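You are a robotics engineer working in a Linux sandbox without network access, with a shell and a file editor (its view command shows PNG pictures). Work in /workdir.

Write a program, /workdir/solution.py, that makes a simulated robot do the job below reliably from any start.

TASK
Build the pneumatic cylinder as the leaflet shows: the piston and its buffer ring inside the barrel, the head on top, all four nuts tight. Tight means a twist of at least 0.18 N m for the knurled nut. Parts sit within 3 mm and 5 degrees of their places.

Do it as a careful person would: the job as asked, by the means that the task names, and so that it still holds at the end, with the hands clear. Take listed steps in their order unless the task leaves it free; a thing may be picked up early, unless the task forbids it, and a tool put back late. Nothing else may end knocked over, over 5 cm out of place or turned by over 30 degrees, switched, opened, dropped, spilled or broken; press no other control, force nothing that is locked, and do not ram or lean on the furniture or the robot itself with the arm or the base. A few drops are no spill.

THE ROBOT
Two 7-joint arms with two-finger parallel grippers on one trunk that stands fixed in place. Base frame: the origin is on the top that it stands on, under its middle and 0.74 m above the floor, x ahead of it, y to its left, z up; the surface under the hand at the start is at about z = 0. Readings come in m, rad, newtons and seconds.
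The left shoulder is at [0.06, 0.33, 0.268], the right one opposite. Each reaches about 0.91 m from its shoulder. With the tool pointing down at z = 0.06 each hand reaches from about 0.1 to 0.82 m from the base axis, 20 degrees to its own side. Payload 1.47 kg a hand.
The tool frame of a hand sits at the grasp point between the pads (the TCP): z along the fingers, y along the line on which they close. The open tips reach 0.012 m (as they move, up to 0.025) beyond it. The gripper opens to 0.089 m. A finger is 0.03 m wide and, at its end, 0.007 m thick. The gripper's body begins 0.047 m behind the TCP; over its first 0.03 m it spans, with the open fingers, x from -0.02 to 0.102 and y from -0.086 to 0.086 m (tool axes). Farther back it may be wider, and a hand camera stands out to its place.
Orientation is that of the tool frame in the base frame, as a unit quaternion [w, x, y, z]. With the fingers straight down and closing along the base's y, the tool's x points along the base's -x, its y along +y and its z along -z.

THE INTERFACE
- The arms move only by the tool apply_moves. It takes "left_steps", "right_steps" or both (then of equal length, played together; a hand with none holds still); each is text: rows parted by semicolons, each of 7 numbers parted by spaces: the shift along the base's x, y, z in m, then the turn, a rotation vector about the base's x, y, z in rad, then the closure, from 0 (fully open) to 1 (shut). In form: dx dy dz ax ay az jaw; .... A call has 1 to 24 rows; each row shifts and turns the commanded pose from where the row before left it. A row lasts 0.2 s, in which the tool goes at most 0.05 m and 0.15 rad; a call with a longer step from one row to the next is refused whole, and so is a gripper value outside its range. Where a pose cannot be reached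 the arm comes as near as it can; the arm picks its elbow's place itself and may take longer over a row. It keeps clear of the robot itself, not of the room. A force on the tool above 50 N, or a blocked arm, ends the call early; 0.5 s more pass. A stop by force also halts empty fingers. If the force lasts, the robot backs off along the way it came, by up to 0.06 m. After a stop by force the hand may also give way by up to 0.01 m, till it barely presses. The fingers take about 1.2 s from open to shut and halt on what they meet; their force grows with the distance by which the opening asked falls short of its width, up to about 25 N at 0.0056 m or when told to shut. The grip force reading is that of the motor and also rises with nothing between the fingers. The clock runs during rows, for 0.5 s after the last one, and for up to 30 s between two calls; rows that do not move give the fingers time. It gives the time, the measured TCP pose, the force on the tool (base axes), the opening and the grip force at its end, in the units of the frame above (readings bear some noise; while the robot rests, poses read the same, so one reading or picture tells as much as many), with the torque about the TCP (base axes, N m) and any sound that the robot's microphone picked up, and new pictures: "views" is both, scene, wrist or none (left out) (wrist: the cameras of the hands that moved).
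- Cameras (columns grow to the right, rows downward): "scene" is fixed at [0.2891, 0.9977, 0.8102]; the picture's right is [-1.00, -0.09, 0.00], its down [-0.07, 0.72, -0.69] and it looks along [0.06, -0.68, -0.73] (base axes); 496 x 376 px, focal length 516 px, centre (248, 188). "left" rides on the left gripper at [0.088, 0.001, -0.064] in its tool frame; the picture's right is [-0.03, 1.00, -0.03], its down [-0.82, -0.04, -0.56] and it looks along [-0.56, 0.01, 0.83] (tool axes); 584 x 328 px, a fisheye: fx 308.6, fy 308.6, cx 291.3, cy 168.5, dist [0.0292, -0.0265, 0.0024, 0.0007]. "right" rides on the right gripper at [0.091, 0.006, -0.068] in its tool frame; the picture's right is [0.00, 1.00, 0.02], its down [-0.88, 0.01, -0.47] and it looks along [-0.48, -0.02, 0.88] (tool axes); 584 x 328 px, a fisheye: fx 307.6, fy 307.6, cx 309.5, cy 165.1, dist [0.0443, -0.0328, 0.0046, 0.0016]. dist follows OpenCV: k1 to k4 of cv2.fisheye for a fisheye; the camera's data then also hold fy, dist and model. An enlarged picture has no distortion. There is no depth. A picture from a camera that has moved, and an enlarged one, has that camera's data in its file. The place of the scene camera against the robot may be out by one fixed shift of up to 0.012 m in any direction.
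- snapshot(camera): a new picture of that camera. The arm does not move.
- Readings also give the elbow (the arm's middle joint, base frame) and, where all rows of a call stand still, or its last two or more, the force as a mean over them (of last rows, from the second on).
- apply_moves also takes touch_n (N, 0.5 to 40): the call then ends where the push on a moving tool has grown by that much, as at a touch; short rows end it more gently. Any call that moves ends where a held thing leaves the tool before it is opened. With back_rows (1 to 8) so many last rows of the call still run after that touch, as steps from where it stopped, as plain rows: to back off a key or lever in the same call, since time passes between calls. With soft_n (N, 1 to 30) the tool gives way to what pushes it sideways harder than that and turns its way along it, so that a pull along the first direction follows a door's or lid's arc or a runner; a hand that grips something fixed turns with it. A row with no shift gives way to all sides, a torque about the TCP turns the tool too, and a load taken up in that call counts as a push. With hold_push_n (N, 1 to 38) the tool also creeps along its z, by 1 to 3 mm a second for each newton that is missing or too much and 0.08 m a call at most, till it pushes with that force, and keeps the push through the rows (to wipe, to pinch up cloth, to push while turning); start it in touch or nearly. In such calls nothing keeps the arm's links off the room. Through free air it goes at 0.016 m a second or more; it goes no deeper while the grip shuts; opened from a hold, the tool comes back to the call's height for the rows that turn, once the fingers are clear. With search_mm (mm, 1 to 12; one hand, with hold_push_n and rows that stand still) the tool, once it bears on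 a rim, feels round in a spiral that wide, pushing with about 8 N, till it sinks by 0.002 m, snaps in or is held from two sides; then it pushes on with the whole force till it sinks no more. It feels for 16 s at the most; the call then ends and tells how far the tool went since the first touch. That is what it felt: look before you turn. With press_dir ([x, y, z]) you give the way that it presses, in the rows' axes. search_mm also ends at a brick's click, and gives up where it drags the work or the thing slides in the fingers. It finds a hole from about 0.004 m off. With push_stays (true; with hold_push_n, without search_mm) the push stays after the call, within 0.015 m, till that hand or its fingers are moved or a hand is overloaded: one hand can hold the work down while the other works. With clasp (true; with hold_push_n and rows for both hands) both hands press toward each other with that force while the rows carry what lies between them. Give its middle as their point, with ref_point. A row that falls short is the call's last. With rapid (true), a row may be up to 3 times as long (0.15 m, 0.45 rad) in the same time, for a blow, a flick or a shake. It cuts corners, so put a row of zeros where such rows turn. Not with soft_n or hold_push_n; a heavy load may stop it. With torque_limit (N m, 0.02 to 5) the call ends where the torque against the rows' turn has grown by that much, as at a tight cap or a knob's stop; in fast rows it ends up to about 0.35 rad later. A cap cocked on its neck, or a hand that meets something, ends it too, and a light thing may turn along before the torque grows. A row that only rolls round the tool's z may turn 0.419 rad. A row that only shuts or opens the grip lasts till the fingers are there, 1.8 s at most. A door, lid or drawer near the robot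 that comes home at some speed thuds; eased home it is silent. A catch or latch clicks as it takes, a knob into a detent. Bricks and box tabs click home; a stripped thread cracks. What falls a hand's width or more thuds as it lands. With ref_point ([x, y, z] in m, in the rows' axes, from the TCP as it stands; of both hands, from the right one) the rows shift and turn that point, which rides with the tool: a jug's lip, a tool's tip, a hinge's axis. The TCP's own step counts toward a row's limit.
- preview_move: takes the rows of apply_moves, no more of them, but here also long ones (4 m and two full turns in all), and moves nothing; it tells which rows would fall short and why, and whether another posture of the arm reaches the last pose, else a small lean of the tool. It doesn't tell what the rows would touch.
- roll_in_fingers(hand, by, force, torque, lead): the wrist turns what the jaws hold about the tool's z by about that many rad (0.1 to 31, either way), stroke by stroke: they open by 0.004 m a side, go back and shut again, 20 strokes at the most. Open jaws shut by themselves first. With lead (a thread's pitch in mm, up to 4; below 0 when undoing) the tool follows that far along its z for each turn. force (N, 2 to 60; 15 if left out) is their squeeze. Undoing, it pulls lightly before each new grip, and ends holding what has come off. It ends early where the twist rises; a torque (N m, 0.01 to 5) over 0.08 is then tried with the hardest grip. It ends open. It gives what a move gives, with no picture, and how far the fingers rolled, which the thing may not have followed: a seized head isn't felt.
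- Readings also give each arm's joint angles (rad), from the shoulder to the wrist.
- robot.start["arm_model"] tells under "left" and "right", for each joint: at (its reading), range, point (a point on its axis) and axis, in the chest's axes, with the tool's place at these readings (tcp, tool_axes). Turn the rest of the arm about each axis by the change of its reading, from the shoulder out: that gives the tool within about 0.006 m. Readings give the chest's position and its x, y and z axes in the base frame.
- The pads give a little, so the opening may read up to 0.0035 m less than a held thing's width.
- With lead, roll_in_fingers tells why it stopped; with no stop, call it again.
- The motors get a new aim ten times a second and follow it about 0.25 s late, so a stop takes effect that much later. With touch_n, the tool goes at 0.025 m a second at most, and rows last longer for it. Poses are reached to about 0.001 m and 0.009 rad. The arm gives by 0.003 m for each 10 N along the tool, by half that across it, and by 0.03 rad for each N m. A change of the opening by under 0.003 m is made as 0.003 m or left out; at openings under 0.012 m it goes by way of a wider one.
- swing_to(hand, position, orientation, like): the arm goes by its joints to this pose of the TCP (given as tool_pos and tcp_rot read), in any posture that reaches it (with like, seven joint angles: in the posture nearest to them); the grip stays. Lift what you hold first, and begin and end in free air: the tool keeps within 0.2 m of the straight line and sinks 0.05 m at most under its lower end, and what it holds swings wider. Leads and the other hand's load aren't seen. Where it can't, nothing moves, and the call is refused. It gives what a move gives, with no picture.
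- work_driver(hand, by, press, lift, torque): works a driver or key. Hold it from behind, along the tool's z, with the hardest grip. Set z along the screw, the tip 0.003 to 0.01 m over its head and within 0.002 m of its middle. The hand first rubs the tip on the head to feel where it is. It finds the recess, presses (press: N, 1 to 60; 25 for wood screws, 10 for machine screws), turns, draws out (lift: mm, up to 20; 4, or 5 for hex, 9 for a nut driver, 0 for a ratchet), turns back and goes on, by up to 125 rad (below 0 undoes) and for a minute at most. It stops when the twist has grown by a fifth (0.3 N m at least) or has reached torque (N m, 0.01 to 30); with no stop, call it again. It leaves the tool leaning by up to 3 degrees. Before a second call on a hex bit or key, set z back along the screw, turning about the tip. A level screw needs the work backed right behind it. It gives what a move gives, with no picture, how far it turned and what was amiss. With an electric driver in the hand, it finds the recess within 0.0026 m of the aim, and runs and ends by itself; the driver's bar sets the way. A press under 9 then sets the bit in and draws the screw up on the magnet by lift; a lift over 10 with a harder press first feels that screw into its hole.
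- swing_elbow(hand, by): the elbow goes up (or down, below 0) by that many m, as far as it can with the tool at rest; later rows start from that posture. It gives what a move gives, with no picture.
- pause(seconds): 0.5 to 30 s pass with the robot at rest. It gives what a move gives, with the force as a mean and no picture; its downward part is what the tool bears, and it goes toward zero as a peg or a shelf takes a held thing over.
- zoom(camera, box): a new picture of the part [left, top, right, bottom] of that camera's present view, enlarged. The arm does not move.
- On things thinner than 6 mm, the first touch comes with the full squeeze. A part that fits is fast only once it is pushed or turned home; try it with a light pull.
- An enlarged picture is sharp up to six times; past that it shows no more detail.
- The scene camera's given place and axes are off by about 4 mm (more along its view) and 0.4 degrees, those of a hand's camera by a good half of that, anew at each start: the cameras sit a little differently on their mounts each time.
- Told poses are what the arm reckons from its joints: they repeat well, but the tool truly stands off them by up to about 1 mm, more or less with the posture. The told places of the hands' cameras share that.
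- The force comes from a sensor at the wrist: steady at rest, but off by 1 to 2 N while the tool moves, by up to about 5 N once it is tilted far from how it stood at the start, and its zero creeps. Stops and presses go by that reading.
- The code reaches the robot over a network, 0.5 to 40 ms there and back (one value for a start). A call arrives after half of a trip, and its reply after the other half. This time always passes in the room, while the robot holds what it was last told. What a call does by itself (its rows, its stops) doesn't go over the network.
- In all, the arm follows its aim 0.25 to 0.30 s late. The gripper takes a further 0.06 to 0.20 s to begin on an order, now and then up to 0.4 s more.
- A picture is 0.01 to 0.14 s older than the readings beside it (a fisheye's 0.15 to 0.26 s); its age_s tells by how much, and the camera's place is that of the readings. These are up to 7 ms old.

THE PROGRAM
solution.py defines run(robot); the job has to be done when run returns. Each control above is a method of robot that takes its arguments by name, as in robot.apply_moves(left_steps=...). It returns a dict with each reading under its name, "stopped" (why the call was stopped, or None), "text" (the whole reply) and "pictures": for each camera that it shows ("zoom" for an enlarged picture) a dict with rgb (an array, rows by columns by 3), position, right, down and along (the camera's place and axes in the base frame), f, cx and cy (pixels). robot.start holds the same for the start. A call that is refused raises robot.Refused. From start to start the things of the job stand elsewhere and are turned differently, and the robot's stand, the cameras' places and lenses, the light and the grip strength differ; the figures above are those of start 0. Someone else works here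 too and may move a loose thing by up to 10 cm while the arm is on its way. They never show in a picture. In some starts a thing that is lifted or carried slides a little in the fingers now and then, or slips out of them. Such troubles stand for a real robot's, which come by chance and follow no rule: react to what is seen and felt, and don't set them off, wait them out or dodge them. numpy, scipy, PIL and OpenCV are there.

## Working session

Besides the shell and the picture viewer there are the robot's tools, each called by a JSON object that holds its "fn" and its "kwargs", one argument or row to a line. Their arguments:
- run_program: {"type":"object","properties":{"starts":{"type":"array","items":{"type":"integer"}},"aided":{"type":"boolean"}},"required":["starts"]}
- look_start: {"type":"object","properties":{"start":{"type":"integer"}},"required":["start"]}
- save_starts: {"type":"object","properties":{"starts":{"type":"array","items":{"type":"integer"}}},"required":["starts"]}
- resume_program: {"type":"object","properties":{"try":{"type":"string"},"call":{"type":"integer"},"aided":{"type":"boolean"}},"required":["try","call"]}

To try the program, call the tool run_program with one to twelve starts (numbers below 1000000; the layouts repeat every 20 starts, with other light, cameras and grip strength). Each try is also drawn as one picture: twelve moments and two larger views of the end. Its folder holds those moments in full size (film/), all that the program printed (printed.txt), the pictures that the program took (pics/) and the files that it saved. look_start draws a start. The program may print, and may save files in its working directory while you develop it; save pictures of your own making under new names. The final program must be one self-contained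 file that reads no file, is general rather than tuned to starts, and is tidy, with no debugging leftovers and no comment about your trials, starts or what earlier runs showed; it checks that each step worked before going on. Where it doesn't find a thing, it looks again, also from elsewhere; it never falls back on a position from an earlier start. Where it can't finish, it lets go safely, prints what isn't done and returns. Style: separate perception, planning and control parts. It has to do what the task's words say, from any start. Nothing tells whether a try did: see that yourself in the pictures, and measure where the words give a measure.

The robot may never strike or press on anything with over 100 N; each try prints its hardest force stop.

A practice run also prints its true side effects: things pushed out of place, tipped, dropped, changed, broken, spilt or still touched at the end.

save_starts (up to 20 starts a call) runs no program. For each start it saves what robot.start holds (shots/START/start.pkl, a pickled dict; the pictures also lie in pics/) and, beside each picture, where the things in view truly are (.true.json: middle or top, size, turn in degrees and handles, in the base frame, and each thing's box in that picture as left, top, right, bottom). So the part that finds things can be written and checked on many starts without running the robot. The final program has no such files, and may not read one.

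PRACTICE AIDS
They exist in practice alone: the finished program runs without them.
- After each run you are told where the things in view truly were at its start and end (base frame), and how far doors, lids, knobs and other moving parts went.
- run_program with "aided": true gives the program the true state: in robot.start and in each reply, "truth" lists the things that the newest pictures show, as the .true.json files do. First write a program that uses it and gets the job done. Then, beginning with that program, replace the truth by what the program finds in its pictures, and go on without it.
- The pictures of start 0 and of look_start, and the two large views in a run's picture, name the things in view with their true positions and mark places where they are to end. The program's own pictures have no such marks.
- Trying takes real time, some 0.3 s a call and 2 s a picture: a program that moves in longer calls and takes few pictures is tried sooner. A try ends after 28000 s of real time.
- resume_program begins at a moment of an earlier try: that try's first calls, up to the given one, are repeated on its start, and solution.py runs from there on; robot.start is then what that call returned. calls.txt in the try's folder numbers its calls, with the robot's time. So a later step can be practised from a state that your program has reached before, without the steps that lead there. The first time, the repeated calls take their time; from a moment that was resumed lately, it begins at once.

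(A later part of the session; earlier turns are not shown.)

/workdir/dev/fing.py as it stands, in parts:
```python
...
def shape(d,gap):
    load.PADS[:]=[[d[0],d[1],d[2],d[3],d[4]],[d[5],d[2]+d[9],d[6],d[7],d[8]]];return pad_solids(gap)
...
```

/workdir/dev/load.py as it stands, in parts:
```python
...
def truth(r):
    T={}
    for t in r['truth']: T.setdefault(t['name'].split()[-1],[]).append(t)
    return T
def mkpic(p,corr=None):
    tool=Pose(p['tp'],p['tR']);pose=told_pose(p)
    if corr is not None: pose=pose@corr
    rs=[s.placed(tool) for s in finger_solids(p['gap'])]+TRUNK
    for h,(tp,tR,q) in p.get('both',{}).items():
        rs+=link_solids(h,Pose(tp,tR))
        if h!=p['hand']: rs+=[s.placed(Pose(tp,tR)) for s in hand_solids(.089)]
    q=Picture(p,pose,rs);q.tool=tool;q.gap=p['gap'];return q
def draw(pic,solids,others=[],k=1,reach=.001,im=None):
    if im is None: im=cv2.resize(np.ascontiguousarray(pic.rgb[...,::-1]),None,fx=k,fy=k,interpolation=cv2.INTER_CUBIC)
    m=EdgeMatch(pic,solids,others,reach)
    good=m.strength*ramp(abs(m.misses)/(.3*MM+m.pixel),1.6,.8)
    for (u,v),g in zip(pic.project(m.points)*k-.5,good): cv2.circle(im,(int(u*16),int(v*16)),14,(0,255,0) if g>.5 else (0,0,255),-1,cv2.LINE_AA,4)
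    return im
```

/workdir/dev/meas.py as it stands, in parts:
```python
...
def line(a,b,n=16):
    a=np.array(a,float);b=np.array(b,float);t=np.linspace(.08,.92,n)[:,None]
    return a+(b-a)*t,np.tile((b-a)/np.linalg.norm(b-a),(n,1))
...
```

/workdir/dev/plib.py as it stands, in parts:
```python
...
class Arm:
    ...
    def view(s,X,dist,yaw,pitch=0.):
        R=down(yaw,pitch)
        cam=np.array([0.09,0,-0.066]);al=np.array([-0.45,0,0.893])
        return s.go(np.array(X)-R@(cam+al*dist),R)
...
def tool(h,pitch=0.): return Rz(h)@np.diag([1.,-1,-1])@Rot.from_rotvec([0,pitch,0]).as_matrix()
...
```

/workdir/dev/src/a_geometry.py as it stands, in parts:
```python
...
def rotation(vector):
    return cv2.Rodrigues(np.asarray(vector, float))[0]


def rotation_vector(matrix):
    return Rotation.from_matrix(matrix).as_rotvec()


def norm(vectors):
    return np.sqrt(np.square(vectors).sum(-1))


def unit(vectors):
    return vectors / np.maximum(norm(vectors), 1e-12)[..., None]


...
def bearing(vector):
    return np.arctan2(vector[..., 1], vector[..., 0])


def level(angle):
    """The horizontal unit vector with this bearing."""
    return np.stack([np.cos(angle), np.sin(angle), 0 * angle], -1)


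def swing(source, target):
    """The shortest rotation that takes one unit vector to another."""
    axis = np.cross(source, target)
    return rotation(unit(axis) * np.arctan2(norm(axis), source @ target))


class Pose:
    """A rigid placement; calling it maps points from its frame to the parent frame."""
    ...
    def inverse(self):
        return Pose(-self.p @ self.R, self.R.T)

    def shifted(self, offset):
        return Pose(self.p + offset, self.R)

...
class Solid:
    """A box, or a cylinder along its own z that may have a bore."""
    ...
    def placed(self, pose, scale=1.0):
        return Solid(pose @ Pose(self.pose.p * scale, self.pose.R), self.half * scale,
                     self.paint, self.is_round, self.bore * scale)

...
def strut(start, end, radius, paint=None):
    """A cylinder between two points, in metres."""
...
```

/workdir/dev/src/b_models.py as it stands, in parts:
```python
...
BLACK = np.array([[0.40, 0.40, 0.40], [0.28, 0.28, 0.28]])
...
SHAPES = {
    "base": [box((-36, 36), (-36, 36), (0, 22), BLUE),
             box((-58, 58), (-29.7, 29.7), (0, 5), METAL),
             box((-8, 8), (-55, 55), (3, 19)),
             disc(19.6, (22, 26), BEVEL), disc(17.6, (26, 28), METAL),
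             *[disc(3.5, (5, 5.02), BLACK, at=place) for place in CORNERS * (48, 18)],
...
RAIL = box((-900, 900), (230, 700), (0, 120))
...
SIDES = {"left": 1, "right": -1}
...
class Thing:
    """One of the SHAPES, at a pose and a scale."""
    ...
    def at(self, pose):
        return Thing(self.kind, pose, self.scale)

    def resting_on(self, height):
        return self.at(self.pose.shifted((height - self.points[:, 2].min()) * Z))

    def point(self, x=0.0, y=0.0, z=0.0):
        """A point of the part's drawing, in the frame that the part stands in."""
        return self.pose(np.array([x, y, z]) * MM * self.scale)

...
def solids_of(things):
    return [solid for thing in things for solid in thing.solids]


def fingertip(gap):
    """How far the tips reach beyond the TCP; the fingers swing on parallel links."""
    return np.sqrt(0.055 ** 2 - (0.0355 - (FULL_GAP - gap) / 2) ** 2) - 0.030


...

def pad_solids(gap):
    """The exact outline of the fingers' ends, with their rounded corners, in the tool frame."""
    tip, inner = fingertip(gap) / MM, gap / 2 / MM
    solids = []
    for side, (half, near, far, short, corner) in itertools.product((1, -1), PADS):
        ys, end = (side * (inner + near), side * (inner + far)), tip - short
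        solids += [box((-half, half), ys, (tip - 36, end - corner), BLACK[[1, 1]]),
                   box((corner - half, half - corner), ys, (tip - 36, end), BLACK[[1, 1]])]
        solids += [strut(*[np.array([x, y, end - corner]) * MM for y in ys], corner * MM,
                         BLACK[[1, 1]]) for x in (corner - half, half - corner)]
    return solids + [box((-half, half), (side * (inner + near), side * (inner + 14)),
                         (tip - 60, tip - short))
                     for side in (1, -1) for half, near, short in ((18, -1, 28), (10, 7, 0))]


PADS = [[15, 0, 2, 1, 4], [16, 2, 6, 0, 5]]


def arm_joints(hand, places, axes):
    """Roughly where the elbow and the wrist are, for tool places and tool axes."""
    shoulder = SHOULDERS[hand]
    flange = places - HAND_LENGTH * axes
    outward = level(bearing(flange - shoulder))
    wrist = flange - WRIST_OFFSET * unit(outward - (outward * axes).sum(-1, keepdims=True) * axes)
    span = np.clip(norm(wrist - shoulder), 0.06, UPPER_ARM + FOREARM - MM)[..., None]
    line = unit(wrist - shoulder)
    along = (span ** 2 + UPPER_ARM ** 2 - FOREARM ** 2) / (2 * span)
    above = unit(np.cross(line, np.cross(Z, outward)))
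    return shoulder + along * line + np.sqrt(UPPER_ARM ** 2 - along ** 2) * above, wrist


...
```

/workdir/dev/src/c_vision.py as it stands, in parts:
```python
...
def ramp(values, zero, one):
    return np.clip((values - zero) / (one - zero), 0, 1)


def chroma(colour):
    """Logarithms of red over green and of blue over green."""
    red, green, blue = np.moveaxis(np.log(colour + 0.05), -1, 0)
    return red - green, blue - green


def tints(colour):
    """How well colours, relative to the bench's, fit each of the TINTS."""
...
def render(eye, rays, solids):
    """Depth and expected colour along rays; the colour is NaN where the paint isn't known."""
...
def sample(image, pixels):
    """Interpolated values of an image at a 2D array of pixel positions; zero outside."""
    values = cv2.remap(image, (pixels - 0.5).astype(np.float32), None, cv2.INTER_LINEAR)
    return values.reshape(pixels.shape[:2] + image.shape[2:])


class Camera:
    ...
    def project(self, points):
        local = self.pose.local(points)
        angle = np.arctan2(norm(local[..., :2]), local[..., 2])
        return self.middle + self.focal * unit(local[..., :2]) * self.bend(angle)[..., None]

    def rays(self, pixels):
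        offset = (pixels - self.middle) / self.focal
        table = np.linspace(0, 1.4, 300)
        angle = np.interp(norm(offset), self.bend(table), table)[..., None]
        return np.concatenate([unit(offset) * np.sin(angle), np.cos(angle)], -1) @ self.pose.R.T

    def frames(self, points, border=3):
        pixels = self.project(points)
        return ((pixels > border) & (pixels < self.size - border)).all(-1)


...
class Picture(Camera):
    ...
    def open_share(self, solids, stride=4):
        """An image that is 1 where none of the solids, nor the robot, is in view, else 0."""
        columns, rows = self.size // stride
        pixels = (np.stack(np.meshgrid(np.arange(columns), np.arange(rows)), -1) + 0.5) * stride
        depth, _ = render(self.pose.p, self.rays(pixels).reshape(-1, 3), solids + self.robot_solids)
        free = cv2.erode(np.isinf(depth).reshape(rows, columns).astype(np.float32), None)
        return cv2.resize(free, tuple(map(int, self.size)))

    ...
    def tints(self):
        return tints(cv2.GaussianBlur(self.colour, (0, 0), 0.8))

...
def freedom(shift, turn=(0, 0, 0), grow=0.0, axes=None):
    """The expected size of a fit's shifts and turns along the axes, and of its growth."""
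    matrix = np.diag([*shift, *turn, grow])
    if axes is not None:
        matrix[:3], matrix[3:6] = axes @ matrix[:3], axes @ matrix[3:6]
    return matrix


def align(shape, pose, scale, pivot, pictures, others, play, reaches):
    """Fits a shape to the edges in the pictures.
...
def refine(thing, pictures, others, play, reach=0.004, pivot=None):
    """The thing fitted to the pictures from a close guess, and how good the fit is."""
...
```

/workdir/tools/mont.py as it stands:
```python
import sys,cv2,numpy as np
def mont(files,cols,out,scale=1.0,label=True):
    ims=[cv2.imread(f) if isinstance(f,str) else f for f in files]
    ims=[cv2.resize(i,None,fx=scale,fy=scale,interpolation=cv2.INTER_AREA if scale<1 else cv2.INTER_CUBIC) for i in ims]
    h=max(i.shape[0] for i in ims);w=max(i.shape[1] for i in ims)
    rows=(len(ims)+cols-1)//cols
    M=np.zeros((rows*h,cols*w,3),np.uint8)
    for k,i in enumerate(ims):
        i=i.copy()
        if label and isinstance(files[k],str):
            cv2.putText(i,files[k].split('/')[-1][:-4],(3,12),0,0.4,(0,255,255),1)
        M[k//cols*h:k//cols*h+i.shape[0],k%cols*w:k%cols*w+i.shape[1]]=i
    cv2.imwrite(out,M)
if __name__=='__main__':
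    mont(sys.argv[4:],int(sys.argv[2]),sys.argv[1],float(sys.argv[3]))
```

```bash
cd /workdir/dev && python3 - <<'E'
s=open('src/b_models.py').read()
a=s.index('def pad_solids');b=s.index('def arm_joints')
s=s[:a]+'''def pad_solids(gap):
    """The exact outline of the fingers' ends, with their rounded corners, in the tool frame."""
    tip, inner, paint = fingertip(gap) / MM, gap / 2 / MM, BLACK[[1, 1]]
    solids = []
    for side in (1, -1):
        for half, near, far, end, corner in ((14.9, 0.3, 2.6, tip - 1.15, 3.7),
                                             (16.4, 2.6, 6.9, tip + 0.8, 6.15)):
            ys = side * (inner + near), side * (inner + far)
            solids += [box((-half, half), ys, (tip - 36, end - corner), paint),
                       box((corner - half, half - corner), ys, (tip - 36, end), paint)]
            solids += [strut(*[np.array([x, y, end - corner]) * MM for y in ys], corner * MM, paint)
                       for x in (corner - half, half - corner)]
        solids += [box((-half, half), (side * (inner + near), side * (inner + 14)), (tip - 60, end))
                   for half, near, end in ((18, -1, tip - 28), (10, 7, tip))]
    return solids


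'''+s[b:]
open('src/b_models.py','w').write(s)
E
cat > src/d_search.py <<'E'
def mounting(told, pictures, gap):
    """The camera's true pose on the hand, from pictures of the fingers, and how good it is."""
    pose, _, quality = align(pad_solids(gap), Pose(), 1.0, told.p, pictures, [],
                             freedom((2 * MM,) * 3, (0.003,) * 3),
                             np.array([8, 6, 4, 2, 1, 0.6, 0.6]) * MM)
    return pose.inverse() @ told, quality


def plane_grid(xs, ys, cell):
    x, y = np.meshgrid(np.arange(*xs, cell), np.arange(*ys, cell), indexing="ij")
    return np.stack([x, y, 0 * x], -1)


def find_leaflet(pictures, bench):
    """The standing leaflet: the pose at which its board covers paper, not bench, in all views."""
    cell = 0.008
    grid = plane_grid((-0.2, 1.2), (-0.9, 0.9), cell)
    board = SHAPES["leaflet"][1]
    rungs = board.pose(np.linspace(-0.95, 0.8, 6)[:, None] * board.half[2] * Z)
    layers = np.zeros((len(rungs), *grid.shape[:2]), np.float32)
    for picture in pictures:
        red, blue = chroma(picture.colour)
        plain = ramp(np.hypot(red, blue), 0.35, 0.25) * ramp(picture.colour.mean(-1), 0.4, 0.6)
        paper = plain * (2 * ramp(red - blue, 0.03, 0.09) - 1) - ramp(-blue, 0.4, 0.6)
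        paper = cv2.GaussianBlur(paper * picture.open_share([]), (0, 0), 2)
        layers += [sample(paper, picture.project(grid + (bench + z) * Z)) for z in rungs[:, 2]]
    probes = [(k, (x, rung[1], 0), weight) for k, rung in enumerate(rungs) for x, weight
              in [(-0.235, -1), (0.235, -1), *((x, 1) for x in np.linspace(-0.19, 0.19, 7))]]
    probes += [(0, (x, y, 0), weight) for x in np.linspace(-0.19, 0.19, 7)
               for y, weight in ((-0.02, -2), (0.08, 1), (0.16, 1))]
    margin, best = 40, (-np.inf, None)
    rows, columns = np.array(grid.shape[:2]) - 2 * margin
    for yaw in np.radians(np.arange(-180, 1, 3)):
        turn, score = rotation(yaw * Z), 0
        for k, place, weight in probes:
            i, j = margin + np.round((turn @ place)[:2] / cell).astype(int)
            score = score + weight * layers[k, i:i + rows, j:j + columns]
        if score.max() > best[0]:
            i, j = np.unravel_index(score.argmax(), score.shape)
            best = score.max(), Pose(grid[i + margin, j + margin] + bench * Z, turn)
    leaflet, play = Thing("leaflet", best[1], 1.0), freedom((0.01, 0.01, 0.003), (0, 0, 0.05), 0.05)
    for reach in (0.02, 0.012):
        leaflet, quality = refine(leaflet, pictures, [], play, reach)
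    return leaflet, quality


# For each part: its tint, the height and radius of a patch of that tint (mm), and the
# tilts at which it can rest, with the turn after which it then looks the same (degrees).
LOOKS = {
    "base": ("blue", 18, 42, [(0, 180)]),
    "head": ("blue", 15, 42, [(0, 90), (180, 90), (90, 360), (147.5, 360)]),
    "piston": ("brass", 15, 18, [(0, 0), (99, 360)]),
    "ring": ("red", 11, 15, [(0, 0), (90, 180)]),
    "nut": ("dark", 17, 13, [(0, 0), (180, 0), (90, 360), (70.5, 360)]),
    "barrel": ("glass", 32, 26, [(0, 0), (90, 180)]),
}
COUNTS = {kind: 4 if kind == "nut" else 1 for kind in LOOKS}
SURE, PLAUSIBLE = 0.62, 0.42


def spots(kind, pictures, masks, grid, scale):
    """Places on the grid where a patch of the part's tint stands out, the clearest first."""
    tint, height, radius, _ = LOOKS[kind]
    grid = grid + height * MM * Z
    seen, shown = 0, 0
    for picture, mask in zip(pictures, masks):
        pixels = picture.project(grid)
        seen = seen + sample(mask, pixels)
        shown = shown + sample(mask * picture.tints[..., TINTS.index(tint)], pixels)
    radius = radius * MM * scale / (grid[1, 0, 0] - grid[0, 0, 0])
    span = np.arange(-int(1.8 * radius), int(1.8 * radius) + 1)
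    distance = np.hypot(*np.meshgrid(span, span)) / radius

    def share(zone):
        zone = (zone / zone.sum()).astype(np.float32)
        return cv2.filter2D(shown, -1, zone) / (cv2.filter2D(seen, -1, zone) + 0.25)

    response = share(distance < 1) - 0.7 * share((distance > 1.35) & (distance < 1.8))
    peaks = (response > 0.15) & (response == cv2.dilate(response, (distance < 1.2).astype(np.uint8)))
    return grid[peaks][np.argsort(-response[peaks])]


class Patch:
    """The tints that a picture shows round a point, on a small grid of rays, to try poses on."""

    def __init__(self, picture, centre, radius, reach, others, cells=20):
        self.eye, self.cell = picture.pose.p, radius / cells
        self.slack = int(np.ceil(reach / self.cell))
        self.axes = (swing(picture.pose.axis, unit(centre - self.eye)) @ picture.pose.R)[:, :2].T
        span = np.arange(-cells - self.slack, cells + self.slack + 1) * self.cell
        points = centre + np.stack(np.meshgrid(span, span), -1) @ self.axes
        depth, colour = render(self.eye, unit(points - self.eye).reshape(-1, 3),
                               others + picture.robot_solids)
        self.inner = (slice(self.slack, self.slack + 2 * cells + 1),) * 2
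        self.rays = unit(points[self.inner] - self.eye)
        self.seen = sample(picture.tints, picture.project(points))
        unknown = np.isnan(colour[:, 0]) | (depth < norm(centre - self.eye))
        self.open = (picture.frames(points) & ~unknown.reshape(points.shape[:2])).astype(np.float32)
        behind = tints(np.nan_to_num(colour, nan=1.0)).reshape(self.seen.shape)
        self.baseline = self.open * (behind * (2 * self.seen - behind)).sum(-1)
        self.seen *= self.open[..., None]

    def expected(self, thing):
        _, colour = render(self.eye, self.rays.reshape(-1, 3), thing.solids)
        colour = np.nan_to_num(colour, nan=1.0).reshape(self.rays.shape)
        return tints(colour), (colour != 1).any(-1).astype(np.float32)

    def best_shift(self, thing):
        """How much of the patch the thing explains at best, and its shift across the view."""
        expected, cover = self.expected(thing)
        pairs = [(self.open, -np.square(expected).sum(-1)), (self.baseline, -cover)]
        pairs += [(self.seen[..., k], 2 * expected[..., k])
                  for k in range(len(TINTS)) if expected[..., k].any()]
        gain = sum(cv2.matchTemplate(image, template, cv2.TM_CCORR) for image, template in pairs)
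        _, best, _, place = cv2.minMaxLoc(gain)
        return best, (np.array(place) - self.slack) * self.cell @ self.axes

    def overlap(self, thing):
        """The area of the thing's tint that is seen where expected, and the area in all."""
        expected, cover = self.expected(thing)
        k = TINTS.index(LOOKS[thing.kind][0])
        whole = expected[..., k]
        expected = whole * self.open[self.inner]
        seen = self.seen[self.inner][..., k] * cv2.dilate(cover, None, iterations=4)
        seen = np.minimum(seen, np.maximum(cover, self.baseline[self.inner] <= 0))
        return np.array([np.minimum(seen, expected).sum(),
                         np.maximum(seen, expected).sum() + 0.03 * whole.sum() + 1e-6])


def likeness(thing, edge_quality, pictures, others):
    """How well both edges and tints bear the thing out, from 0 to 1."""
    shared, whole = sum(Patch(picture, thing.centre, 1.2 * thing.radius, 0, others).overlap(thing)
                        for picture in pictures)
    return np.sqrt(edge_quality * shared / whole)


def resting_play(thing):
    """A resting thing can be anywhere on the bench, and turned any way."""
    return freedom((0.005, 0.005, 0), (0, 0, 0.15)) if thing.upright \
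        else freedom((0.005, 0.005, 0.5 * MM), (0.02, 0.02, 0.15))


def confirm(thing, pictures, others, reach=0.004):
    """A resting thing fitted from a close guess, with its likeness."""
    thing, quality = refine(thing, pictures, others, resting_play(thing), reach)
    return thing, likeness(thing, quality, pictures, others)


def recognise(kind, spot, pictures, others, bench, scale):
    """The resting pose of a part near a spot that fits the pictures best, with its likeness."""
    size = Thing(kind, Pose(), scale).radius
    best = None, 0.0
    for tilt, period in LOOKS[kind][3]:
        guesses = []
        for yaw in np.radians(np.arange(0, period or 1, 10 if size > 0.03 else 20)):
            guess = Thing(kind, Pose(R=rotation(yaw * Z) @ rotation(np.radians(tilt) * Y)), scale)
            guess = guess.at(guess.pose.shifted(spot - guess.point(z=LOOKS[kind][1])))
            guesses.append(guess.resting_on(bench))
        centre = np.mean([guess.centre for guess in guesses], 0)
        radius = size + norm(guesses[0].centre - centre)
        patch = Patch(pictures[0], centre, radius, 0.008 + 0.25 * size, others,
                      int(np.clip(radius / (2.5 * MM), 14, 32)))
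        (_, shift), guess = max(((patch.best_shift(guess), guess) for guess in guesses),
                                key=lambda entry: entry[0][0])
        ray = centre + shift - patch.eye
        guess = guess.at(guess.pose.shifted(shift - ray * shift[2] / ray[2]))
        thing, score = confirm(guess, pictures, others, 0.003 + 0.05 * size)
        if score > best[1] + (0.04 if best[0] else 0):
            best = thing, score
        if best[1] > 0.8:
            break
    return best


class Scene:
    """What is known of the bench: its height, the leaflet, and the parts."""

    def __init__(self):
        self.bench, self.scale = 0.0, 1.0
        self.leaflet = None
        self.loose = []

    @property
    def furniture(self):
        return self.leaflet.solids + [RAIL.placed(self.leaflet.pose)] if self.leaflet else []

    def of_kind(self, kind):
        return [thing for thing in self.loose if thing.kind == kind]

    def search(self, pictures):
        screens = [Solid(solid.pose, solid.half + 0.003) for solid in self.furniture]
        masks = [picture.open_share(screens) for picture in pictures]
        grid = plane_grid((-0.12, 0.85), (-0.85, 0.85), 0.004) + self.bench * Z
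        self.notes = []
        for kind, count in COUNTS.items():
            found = []
            for spot in spots(kind, pictures, masks, grid, self.scale)[:count + 3]:
                if any(norm((spot - thing.centre)[:2]) < 0.02 for thing in self.loose + [t for t, _ in found]):
                    continue
                ring = spot + 0.025 * level(np.arange(8) * np.pi / 4)
                clear = [sample(mask, picture.project(ring[None])).mean() ** 2 / norm(spot - picture.pose.p)
                         for picture, mask in zip(pictures, masks)]
                views = [pictures[k] for k in np.argsort(clear)[::-1][:3] if clear[k] >= 0.4 * max(clear)]
                thing, score = recognise(kind, spot, views, screens + solids_of(self.loose + [t for t, _ in found]), self.bench, self.scale)
                self.notes.append((kind, spot, thing, score))
                if score > PLAUSIBLE:
                    found.append((thing, score))
            self.loose += [t for t, _ in sorted(found, key=lambda e: -e[1])[:count]]
            if kind == "base" and self.loose:
                base, _ = refine(self.loose[0], pictures, screens, freedom((0.005, 0.005, 0.01), (0, 0, 0.05), 0.06), 0.006)
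                self.loose[0], self.bench, self.scale = base, base.pose.p[2], base.scale


E
cat > surv.py <<'E'
from load import *
sel=sys.argv[1:]
for f in sorted(glob.glob('/workdir/runs/01[24]_start*/pics.pkl')):
    name=f.split('start')[1].split('/')[0]
    if sel and name not in sel: continue
    P=pickle.load(open(f,'rb'));T=truth({'truth':pickle.load(open('layouts.pkl','rb'))[int(name)%20]});pics=[]
    t0=time.time()
    for h in SIDES:
        fp=[mkpic(P[k]) for k in P if k.startswith(h+'finger') and not k.endswith('s1')]
        for p in fp: p.robot_solids=[];p.pose=p.tool.inverse()@p.pose
        m,q=mounting(fp[0].pose,fp,fp[0].gap)
        pics+=[mkpic(P[h+str(k)],fp[0].pose.inverse()@m) for k in range(3)]
    S=Scene();S.leaflet,q=find_leaflet(pics,0.);t=T['leaflet'][0];L=S.leaflet;t1=time.time()
    S.bench=L.pose.p[2]
    S.search(pics)
    print(name,'leaflet q %.2f'%q,((L.centre-t['centre'])*1e3).round(),'yaw %.1f'%(np.degrees(bearing(L.pose.R[:,0]))-t['yaw']),'w %.0f'%((L.scale*.42-t['size'][0])*1e3),'| bench %.1f (leaf %.1f) scale %.3f'%((S.bench-t['foot_top_z'][0])*1e3,(L.pose.p[2]-t['foot_top_z'][0])*1e3,S.scale-T['base'][0]['size'][2]/.1113),'t %.1f %.1f'%(t1-t0,time.time()-t1))
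    out=''
    for kind,spot,th,sc in S.notes:
        if th is None: continue
        e=min(norm((th.centre-t['centre'])[:2]) for t in T[kind])*1e3
        out+=(' %s %.2f(%.0f)'%(kind,sc,e) if e<15 else ' [%s %.2f]'%(kind[:3],sc) if sc>.25 else '')+('' if th.upright or (e>=15 and sc<=.25) else 'L')
    print('    ',len(S.loose),out)
E
export OMP_NUM_THREADS=1 OPENBLAS_NUM_THREADS=1; time python3 surv.py
```

```text
1 leaflet q 0.70 [ 1. -0.  3.] yaw 0.0 w 1 | bench -2.1 (leaf 3.0) scale -0.009 t 0.9 2.2
     9  [bas 0.38] base 0.56(10) head 0.84(0) piston 0.67(2) ring 0.84(0) nut 0.83(1) nut 0.85(1) nut 0.84(1) nut 0.87(0) [nut 0.39]L [nut 0.50]L [nut 0.48]L barrel 0.62(1)
6 leaflet q 0.63 [-1.  1.  2.] yaw 0.6 w 1 | bench -1.7 (leaf 3.5) scale -0.005 t 0.8 2.3
     9  [bas 0.33] base 0.57(9) head 0.87(2) piston 0.63(2) ring 0.86(2) [rin 0.57]L nut 0.88(2) nut 0.87(2) nut 0.83(2) nut 0.77(3) [nut 0.48]L [nut 0.39] [nut 0.38] barrel 0.66(1)
7 leaflet q 0.62 [13. -4. 10.] yaw 0.4 w 26 | bench 0.7 (leaf 3.6) scale -0.003 t 0.8 2.8
     9  [bas 0.36] base 0.73(9) head 0.80(1) piston 0.51(1) ring 0.80(1) nut 0.84(1) nut 0.81(1) nut 0.83(1) nut 0.84(1) [nut 0.37] [nut 0.39]L [nut 0.40] barrel 0.75(0)
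9 leaflet q 0.71 [10. 23. 16.] yaw 0.2 w 46 | bench -1.0 (leaf 2.8) scale -0.002 t 0.8 2.3
     9  [bas 0.37] base 0.72(8) head 0.81(0) piston 0.63(1) ring 0.85(1) nut 0.84(1) nut 0.85(1) nut 0.83(1) nut 0.83(1) [nut 0.45]L barrel 0.70(2)
100 leaflet q 0.62 [-13.  -3.  -5.] yaw -0.2 w -26 | bench -0.5 (leaf 3.7) scale -0.001 t 0.6 2.4
     9  [bas 0.27] base 0.54(8) head 0.84(1) piston 0.68(1) ring 0.86(2) nut 0.86(1) nut 0.84(1) nut 0.86(1) nut 0.85(2) [nut 0.58]L [nut 0.52]L [nut 0.27]L barrel 0.72(2)
101 leaflet q 0.73 [1. 0. 5.] yaw 0.1 w 0 | bench 1.5 (leaf 6.2) scale -0.010 t 0.6 2.2
     9  [bas 0.33] base 0.67(11) head 0.85(1) piston 0.67(1) ring 0.86(1) nut 0.85(1) nut 0.83(1) nut 0.83(1) nut 0.84(1) [nut 0.38] [nut 0.38] [nut 0.39] barrel 0.70(1)
104 leaflet q 0.85 [ 0.  0. -1.] yaw -0.2 w -1 | bench -2.3 (leaf -0.4) scale -0.010 t 0.6 2.9
     9  [bas 0.39] base 0.59(9) head 0.82(1) piston 0.59(2) ring 0.80(0) nut 0.86(2) nut 0.85(2) nut 0.78(1) nut 0.79(1) [nut 0.30]L [nut 0.43]L barrel 0.65(3)
105 leaflet q 0.75 [ 7. 18. 12.] yaw -0.4 w 32 | bench -0.0 (leaf 3.1) scale -0.000 t 0.6 3.1
     9  [bas 0.34] base 0.59(10) head 0.82(2) piston 0.61(2) ring 0.86(2) nut 0.84(2) nut 0.85(2) nut 0.83(1) nut 0.78(2) [nut 0.38] [nut 0.41] [nut 0.45]L barrel 0.53(2)
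108 leaflet q 0.85 [0. 2. 2.] yaw -0.1 w 1 | bench -1.2 (leaf 3.6) scale -0.003 t 0.6 3.0
     9  [bas 0.32] base 0.53(9) head 0.80(2) piston 0.62(1) ring 0.82(1) nut 0.82(0) nut 0.77(0) nut 0.80(0) nut 0.75(1) [nut 0.51]L [nut 0.42] [nut 0.32]L barrel 0.64(1)
109 leaflet q 0.72 [11. 26. 17.] yaw 0.2 w 49 | bench 0.2 (leaf 2.9) scale -0.004 t 0.6 2.4
     9  [bas 0.37] base 0.65(7) head 0.81(2) piston 0.63(1) ring 0.81(2) nut 0.83(1) nut 0.84(1) nut 0.85(1) nut 0.82(1) [nut 0.40] barrel 0.66(2)
111 leaflet q 0.77 [1. 4. 2.] yaw -0.1 w 4 | bench 0.7 (leaf 2.4) scale -0.006 t 0.6 2.5
     9  [bas 0.38] base 0.77(8) head 0.84(3) piston 0.58(2) ring 0.85(3) nut 0.85(2) nut 0.87(2) nut 0.85(2) nut 0.86(2) [nut 0.25]L [nut 0.44]L barrel 0.73(3)
112 leaflet q 0.63 [2. 2. 4.] yaw -0.5 w 2 | bench 1.3 (leaf 4.5) scale -0.006 t 0.7 2.5
     9  [bas 0.36] base 0.78(10) head 0.78(0) piston 0.65(1) ring 0.86(1) nut 0.85(1) nut 0.85(1) nut 0.87(1) nut 0.84(1) [nut 0.49]L [nut 0.42]L [nut 0.35]L barrel 0.54(1)
114 leaflet q 0.71 [0. 0. 5.] yaw 0.0 w 1 | bench -0.9 (leaf 5.8) scale -0.005 t 0.6 2.9
     9  [bas 0.33] base 0.68(8) head 0.78(1) piston 0.58(1) ring 0.84(1) nut 0.82(0) nut 0.80(1) nut 0.83(1) nut 0.70(2) [nut 0.42] [nut 0.41]L [nut 0.42] barrel 0.67(4)
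116 leaflet q 0.85 [-1. -1.  6.] yaw -0.4 w -1 | bench -1.0 (leaf 6.2) scale 0.000 t 0.6 3.5
     9  base 0.48(9) head 0.80(1) piston 0.50(1) ring 0.85(1) nut 0.85(1) nut 0.82(1) nut 0.79(2) nut 0.77(2) [nut 0.46]L [nut 0.36]L [nut 0.35]L barrel 0.48(1)
118 leaflet q 0.61 [-0. -0.  3.] yaw -0.2 w -5 | bench 1.7 (leaf 5.6) scale -0.004 t 0.6 2.9
     9  [bas 0.33] base 0.72(12) head 0.85(1) piston 0.60(2) ring 0.83(1) nut 0.84(1) nut 0.84(2) nut 0.81(1) nut 0.84(1) [nut 0.41]L [nut 0.48]L barrel 0.67(2)
real	0m50.608s
user	0m48.425s
sys	0m0.787s
```

```bash
cd /workdir/dev && cat >> surv.py <<'E'
    if sel:
        ims=globals().setdefault('ims',[])
        for kind,spot,th,sc in S.notes:
            if th is None or sc<.43 or sc>.74: continue
            ps=sorted([p for p in pics if p.frames(th.centre)],key=lambda p:norm(p.pose.p-th.centre))[:2]
            for p in ps:
                k=100/(th.radius*1.4/norm(p.pose.p-th.centre)*p.focal)
                im=cv2.getRectSubPix(draw(p,th.solids,S.furniture,k),(220,220),tuple(p.project(th.centre)*k))
                q=refine(th,[p],S.furniture,freedom((0,0,0)),.001)[1]
                cv2.putText(im,'%s %.2f e%.2f c%.2f'%(kind,sc,q,likeness(th,1,[p],S.furniture)**2),(2,12),0,.45,(0,255,255));ims.append(im)
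if sel: mont(ims,8,'/tmp/m.png')
E
python3 surv.py 100 116 6 >/dev/null
```

```text
(no output)
```

View /tmp/m.png

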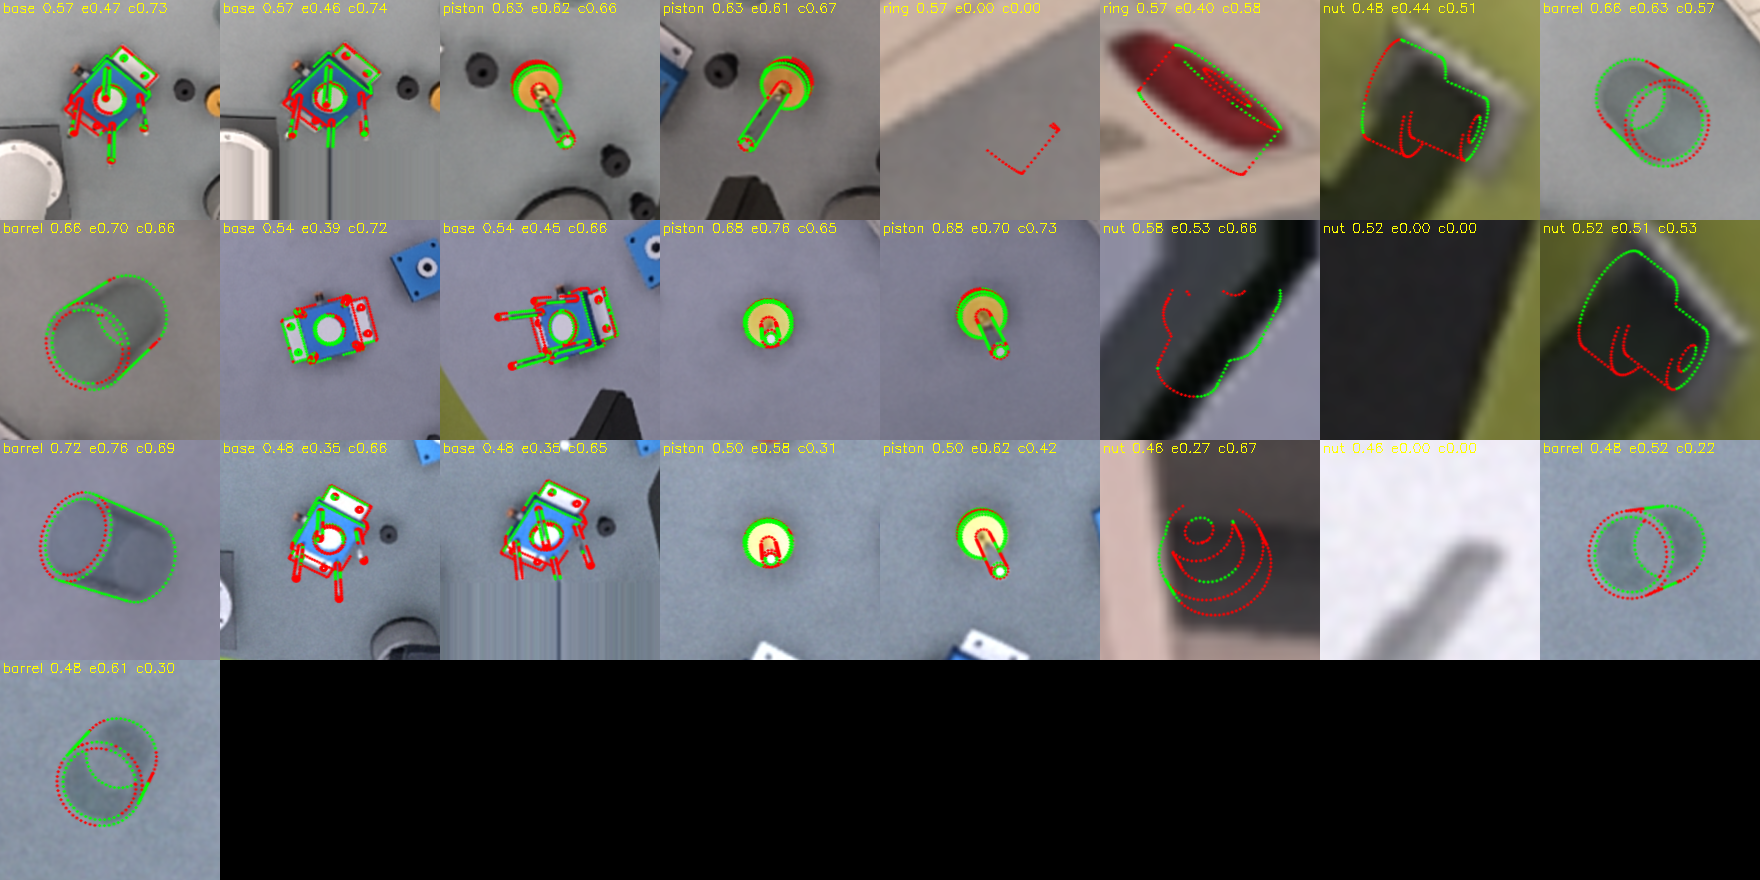

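```bash
cd /workdir/dev && cat >> load.py <<'E'
def survey_pics(f):
    P=pickle.load(open(f,'rb'));pics=[]
    for h in SIDES:
        fp=[mkpic(P[k]) for k in P if k.startswith(h+'finger') and not k.endswith('s1')]
        for p in fp: p.robot_solids=[];p.pose=p.tool.inverse()@p.pose
        m,q=mounting(fp[0].pose,fp,fp[0].gap)
        pics+=[mkpic(P[h+str(k)],fp[0].pose.inverse()@m) for k in range(3)]
    name=f.split('start')[1].split('/')[0]
    return name,pics,truth({'truth':pickle.load(open('/workdir/dev/layouts.pkl','rb'))[int(name)%20]})
SURVEYS=sorted(glob.glob('/workdir/runs/01[24]_start*/pics.pkl'))
E
cat > /tmp/a.py <<'E'
import sys;sys.path.insert(0,'/workdir/dev')
from load import *
ims=[];res=[];rails=[]
for f in SURVEYS:
    name,pics,T=survey_pics(f);t=T['leaflet'][0];s=t['size'][0]/.42;R=rotation(Z*np.radians(t['yaw']))
    L=Thing('leaflet',Pose(np.array([*t['centre'][:2],t['foot_top_z'][0]])-R[:,1]*t['size'][1]/2,R),s)
    L,_=refine(L,pics,[],freedom((0,0,0),(0,0,.01)),.005)
    pose,sc,q=align([SHAPES['leaflet'][1]],L.pose,s,L.pose.p,pics,L.solids[:1],freedom((0,.005,.005),(.03,0,0),0,L.pose.R),[.008,.005,.003,.002,.002])
    d=L.pose.inverse()@pose;res.append([*(d.p*1e3)[1:],rotation_vector(d.R)[0],q])
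    if name in('116','112','105'):
        for p in (pics[1],pics[2],pics[4]):
            a,b=chroma(cv2.GaussianBlur(p.colour,(0,0),1));ims.append(np.clip(np.stack([128+b*900,128+0*a,128+a*900],-1),0,255).astype(np.uint8))
    if name in('116','112','105','6','7','111'):
        for z in (.09,):
            g=plane_grid((-.3,.5),(-1.1,1.1),.004)[::-1][...,[1,0,2]]+z*Z
            acc=0;n=0
            for p in pics:
                uv=p.project(L.pose(g));m=sample(p.open_share(L.solids),uv)[...,None];acc=acc+m*sample(p.colour,uv);n=n+m
            im=np.ascontiguousarray(np.clip(acc/(n+1e-6)*128,0,255).astype(np.uint8)[...,::-1])
            for y in(0,.2,.3,.4): cv2.line(im,(0,int((.5-y)/.004)),(549,int((.5-y)/.004)),(0,0,255),1)
            rails.append(im)
print(np.median(res,0),np.std(res,0))
mont(ims,3,'/tmp/a.png');mont(rails,3,'/tmp/b.png');a=cv2.imread('/tmp/a.png');b=cv2.imread('/tmp/b.png');cv2.imwrite('/tmp/m.png',np.vstack([a,np.pad(b,((0,0),(0,a.shape[1]-b.shape[1]),(0,0)))]))
E
python3 /tmp/a.py
```

```text
[-0.168  0.859 -0.032  0.545] [2.004 4.244 0.028 0.148]
```

View /tmp/m.png

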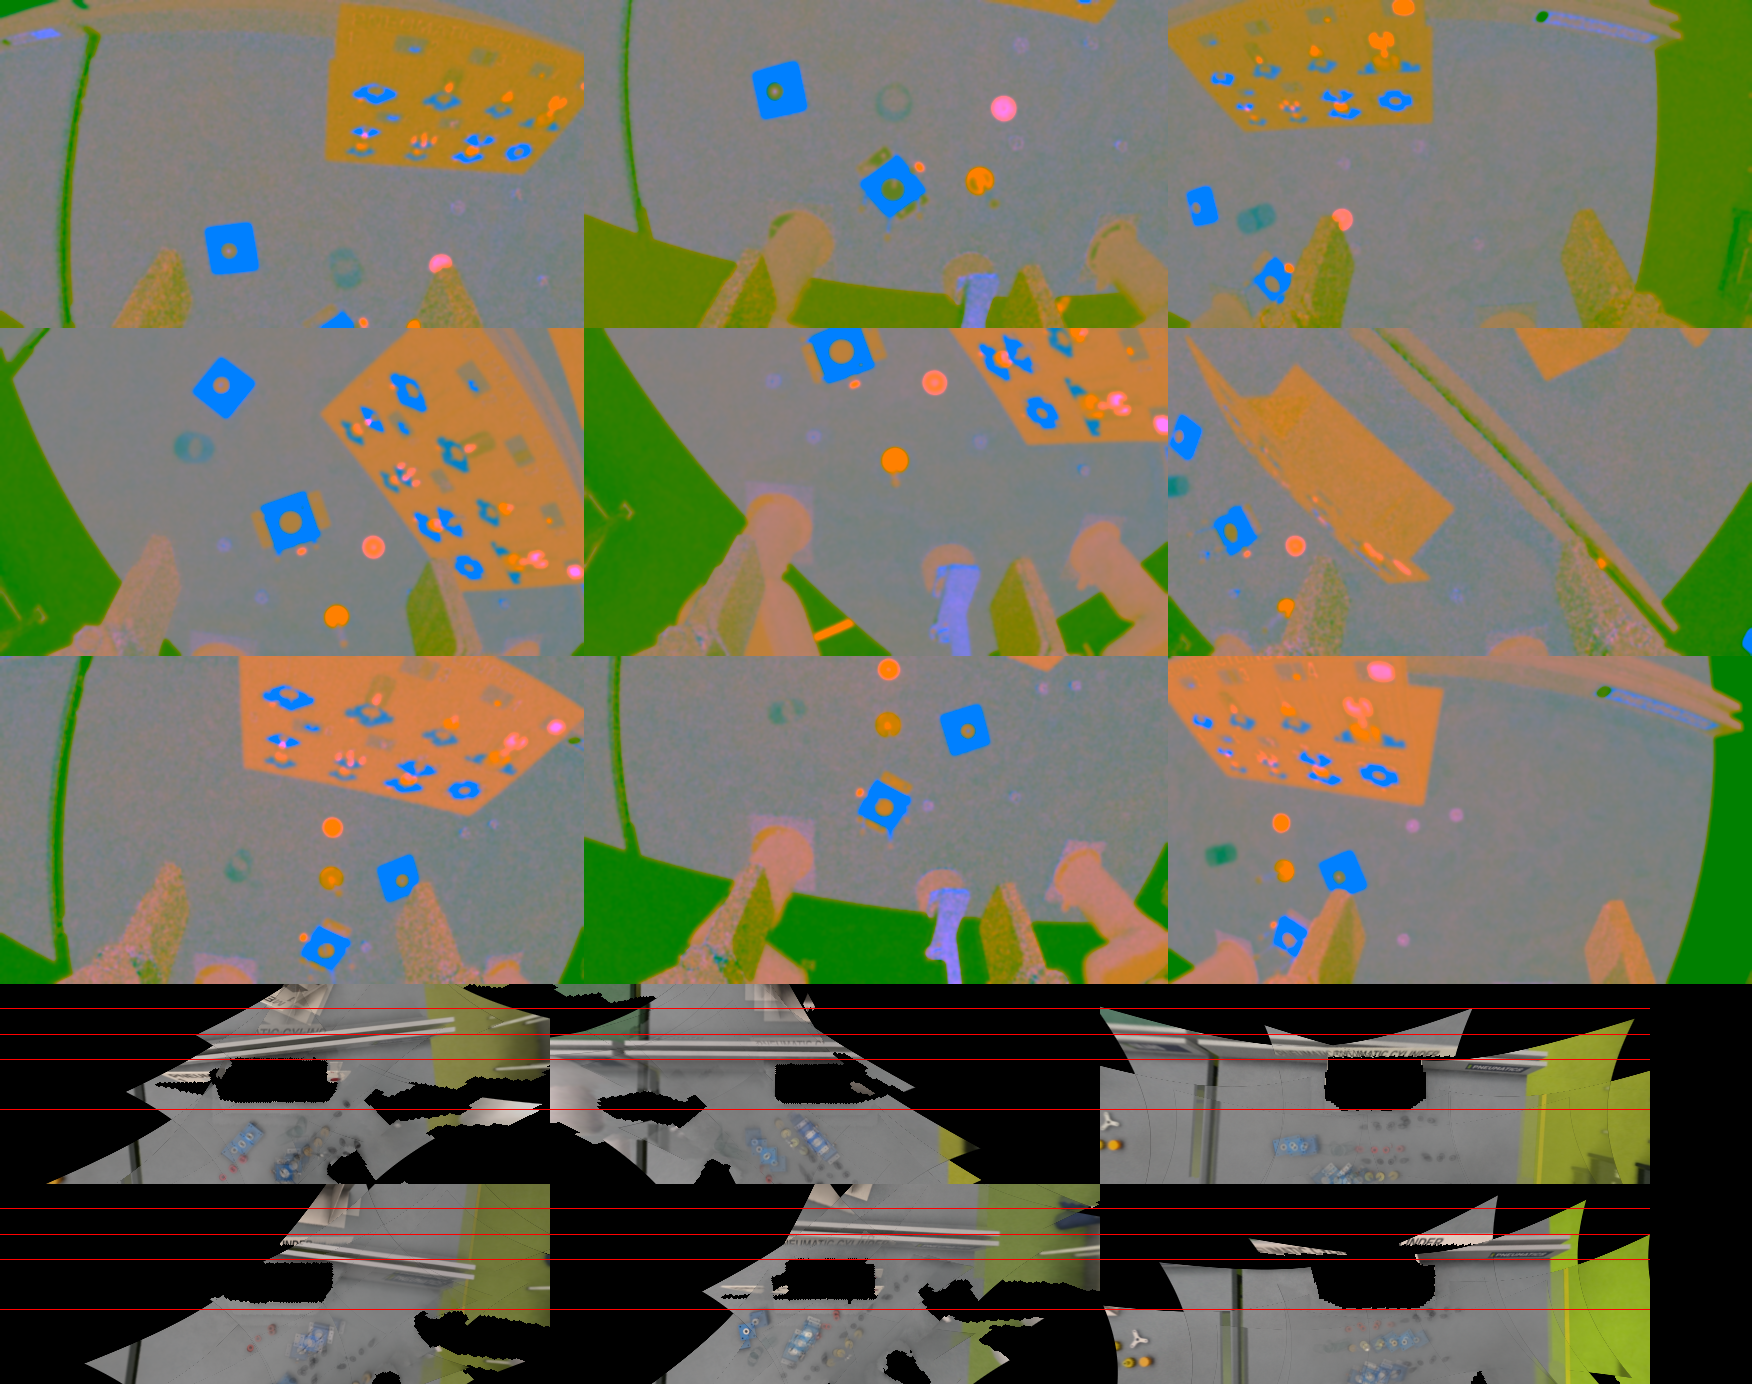

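```bash
cd /workdir/dev && cat > /tmp/a.py <<'E'
import sys;sys.path.insert(0,'/workdir/dev')
from load import *
PAPER[:]=[[1.25,1.15,1.08],[1.2,1.1,1.03]]
D=[survey_pics(f) for f in SURVEYS]
for lean in(25,27,28,29,30,31):
  for off in (0,3):
    a=np.radians(lean);SHAPES['leaflet'][1]=box((-210,210),(0,3),(0,(265-off)/np.cos(a)),PAPER).placed(Pose((0,0,off*MM),rotation(-a*X)))
    r=[]
    for name,pics,T in D:
        t=T['leaflet'][0];s=t['size'][0]/.42;R=rotation(Z*np.radians(t['yaw']))
        L=Thing('leaflet',Pose(np.array([*t['centre'][:2],t['foot_top_z'][0]])-R[:,1]*t['size'][1]/2,R),s)
        L2,q=refine(L,pics,[],freedom((.005,.005,.005),(0,0,.02),.02),.005);r.append([q,(L2.pose.p-L.pose.p)[2]*1e3,L2.scale-s])
    print(lean,off,np.mean(r,0),np.std(r,0))
E
python3 /tmp/a.py
```

```text
25 0 [0.741 3.602 0.   ] [0.102 1.789 0.004]
25 3 [0.707 3.56  0.001] [0.099 1.521 0.005]
27 0 [ 0.776  3.437 -0.   ] [0.073 1.696 0.003]
27 3 [0.736 2.833 0.001] [0.079 1.905 0.003]
28 0 [0.804 3.269 0.001] [0.061 2.094 0.003]
28 3 [ 0.768  2.711 -0.001] [0.076 1.963 0.003]
29 0 [0.886 3.899 0.002] [0.063 1.125 0.002]
29 3 [0.825 3.207 0.001] [0.064 1.653 0.003]
30 0 [0.875 4.684 0.001] [0.053 1.232 0.005]
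30 3 [0.885 3.277 0.   ] [0.073 1.613 0.004]
31 0 [0.825 5.212 0.005] [0.067 1.375 0.002]
31 3 [0.83  4.619 0.003] [0.064 1.242 0.002]
```

```bash
cd /workdir && tail -n 8 runs/014_start117/calls.txt | cut -c1-420; cat dev/p5.py | head -50
```

```text
78 90.1 s apply_moves
79 91.1 s pause
80 91.2 s snapshot
81 91.2 s zoom
82 92.2 s apply_moves
83 93.2 s pause
84 93.2 s snapshot
85 93.3 s zoom
S=0.9456e-3
def run(robot):
    L=Arm(robot,'left');pics={}
    L.last['stopped']=None
    opened=1-0.030/0.089
    def tr():
        r=robot.snapshot(camera='left');return [(t['centre'][2],t['yaw']) for t in r['truth'] if t['centre'][2]>0.1 and 'nut' in t['name'] or 'base' in t['name']]
    def sh(t,x=''): print(t,L.last['t'],L.p,'yaw %.3f'%Rot.from_matrix(L.R@DOWN).as_rotvec()[2],'F',L.F,'T',L.T[2],(L.last['stopped'] or '')[:60],[l for l in L.last['text'].split('\n') if not l.startswith(('left','right','chest','t:','stopped'))],x)
    def regrip(a):
        L.grip(opened)
        L.rows([[0,0,0.1420-L.p[2],0,0,0,opened]]+[[0,0,0,0,0,a/8,opened]]*8+[[0]*6+[1]])
    regrip(1.2);sh('back',tr())
    for lim,push in [(0.1,0),(0.14,0),(0.18,0),(0.18,15),(0.22,15),(0.26,15),(0.3,15),(0.3,25),(0.36,25),(0.45,25)]:
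        kw={}
        q0=L.q[6]
        if push:
            kw=dict(hold_push_n=push,push_stays=True)
            L.rows([[0]*6+[1]]*3,**kw)
        L.rows([[0,0,0,0,0,-.08,1]]*12,torque_limit=lim,**kw);sh('lim %g %g'%(lim,push),tr())
        if push: L.rows([[0,0,push*.0003,0,0,0,1]]);print('   off',L.p,L.F)
        regrip(q0-L.q[6]);print('   re',L.p,L.F,L.T)
    L.grip(opened);sh('open',tr())
    L.go(L.p+[0,0,.08])
```

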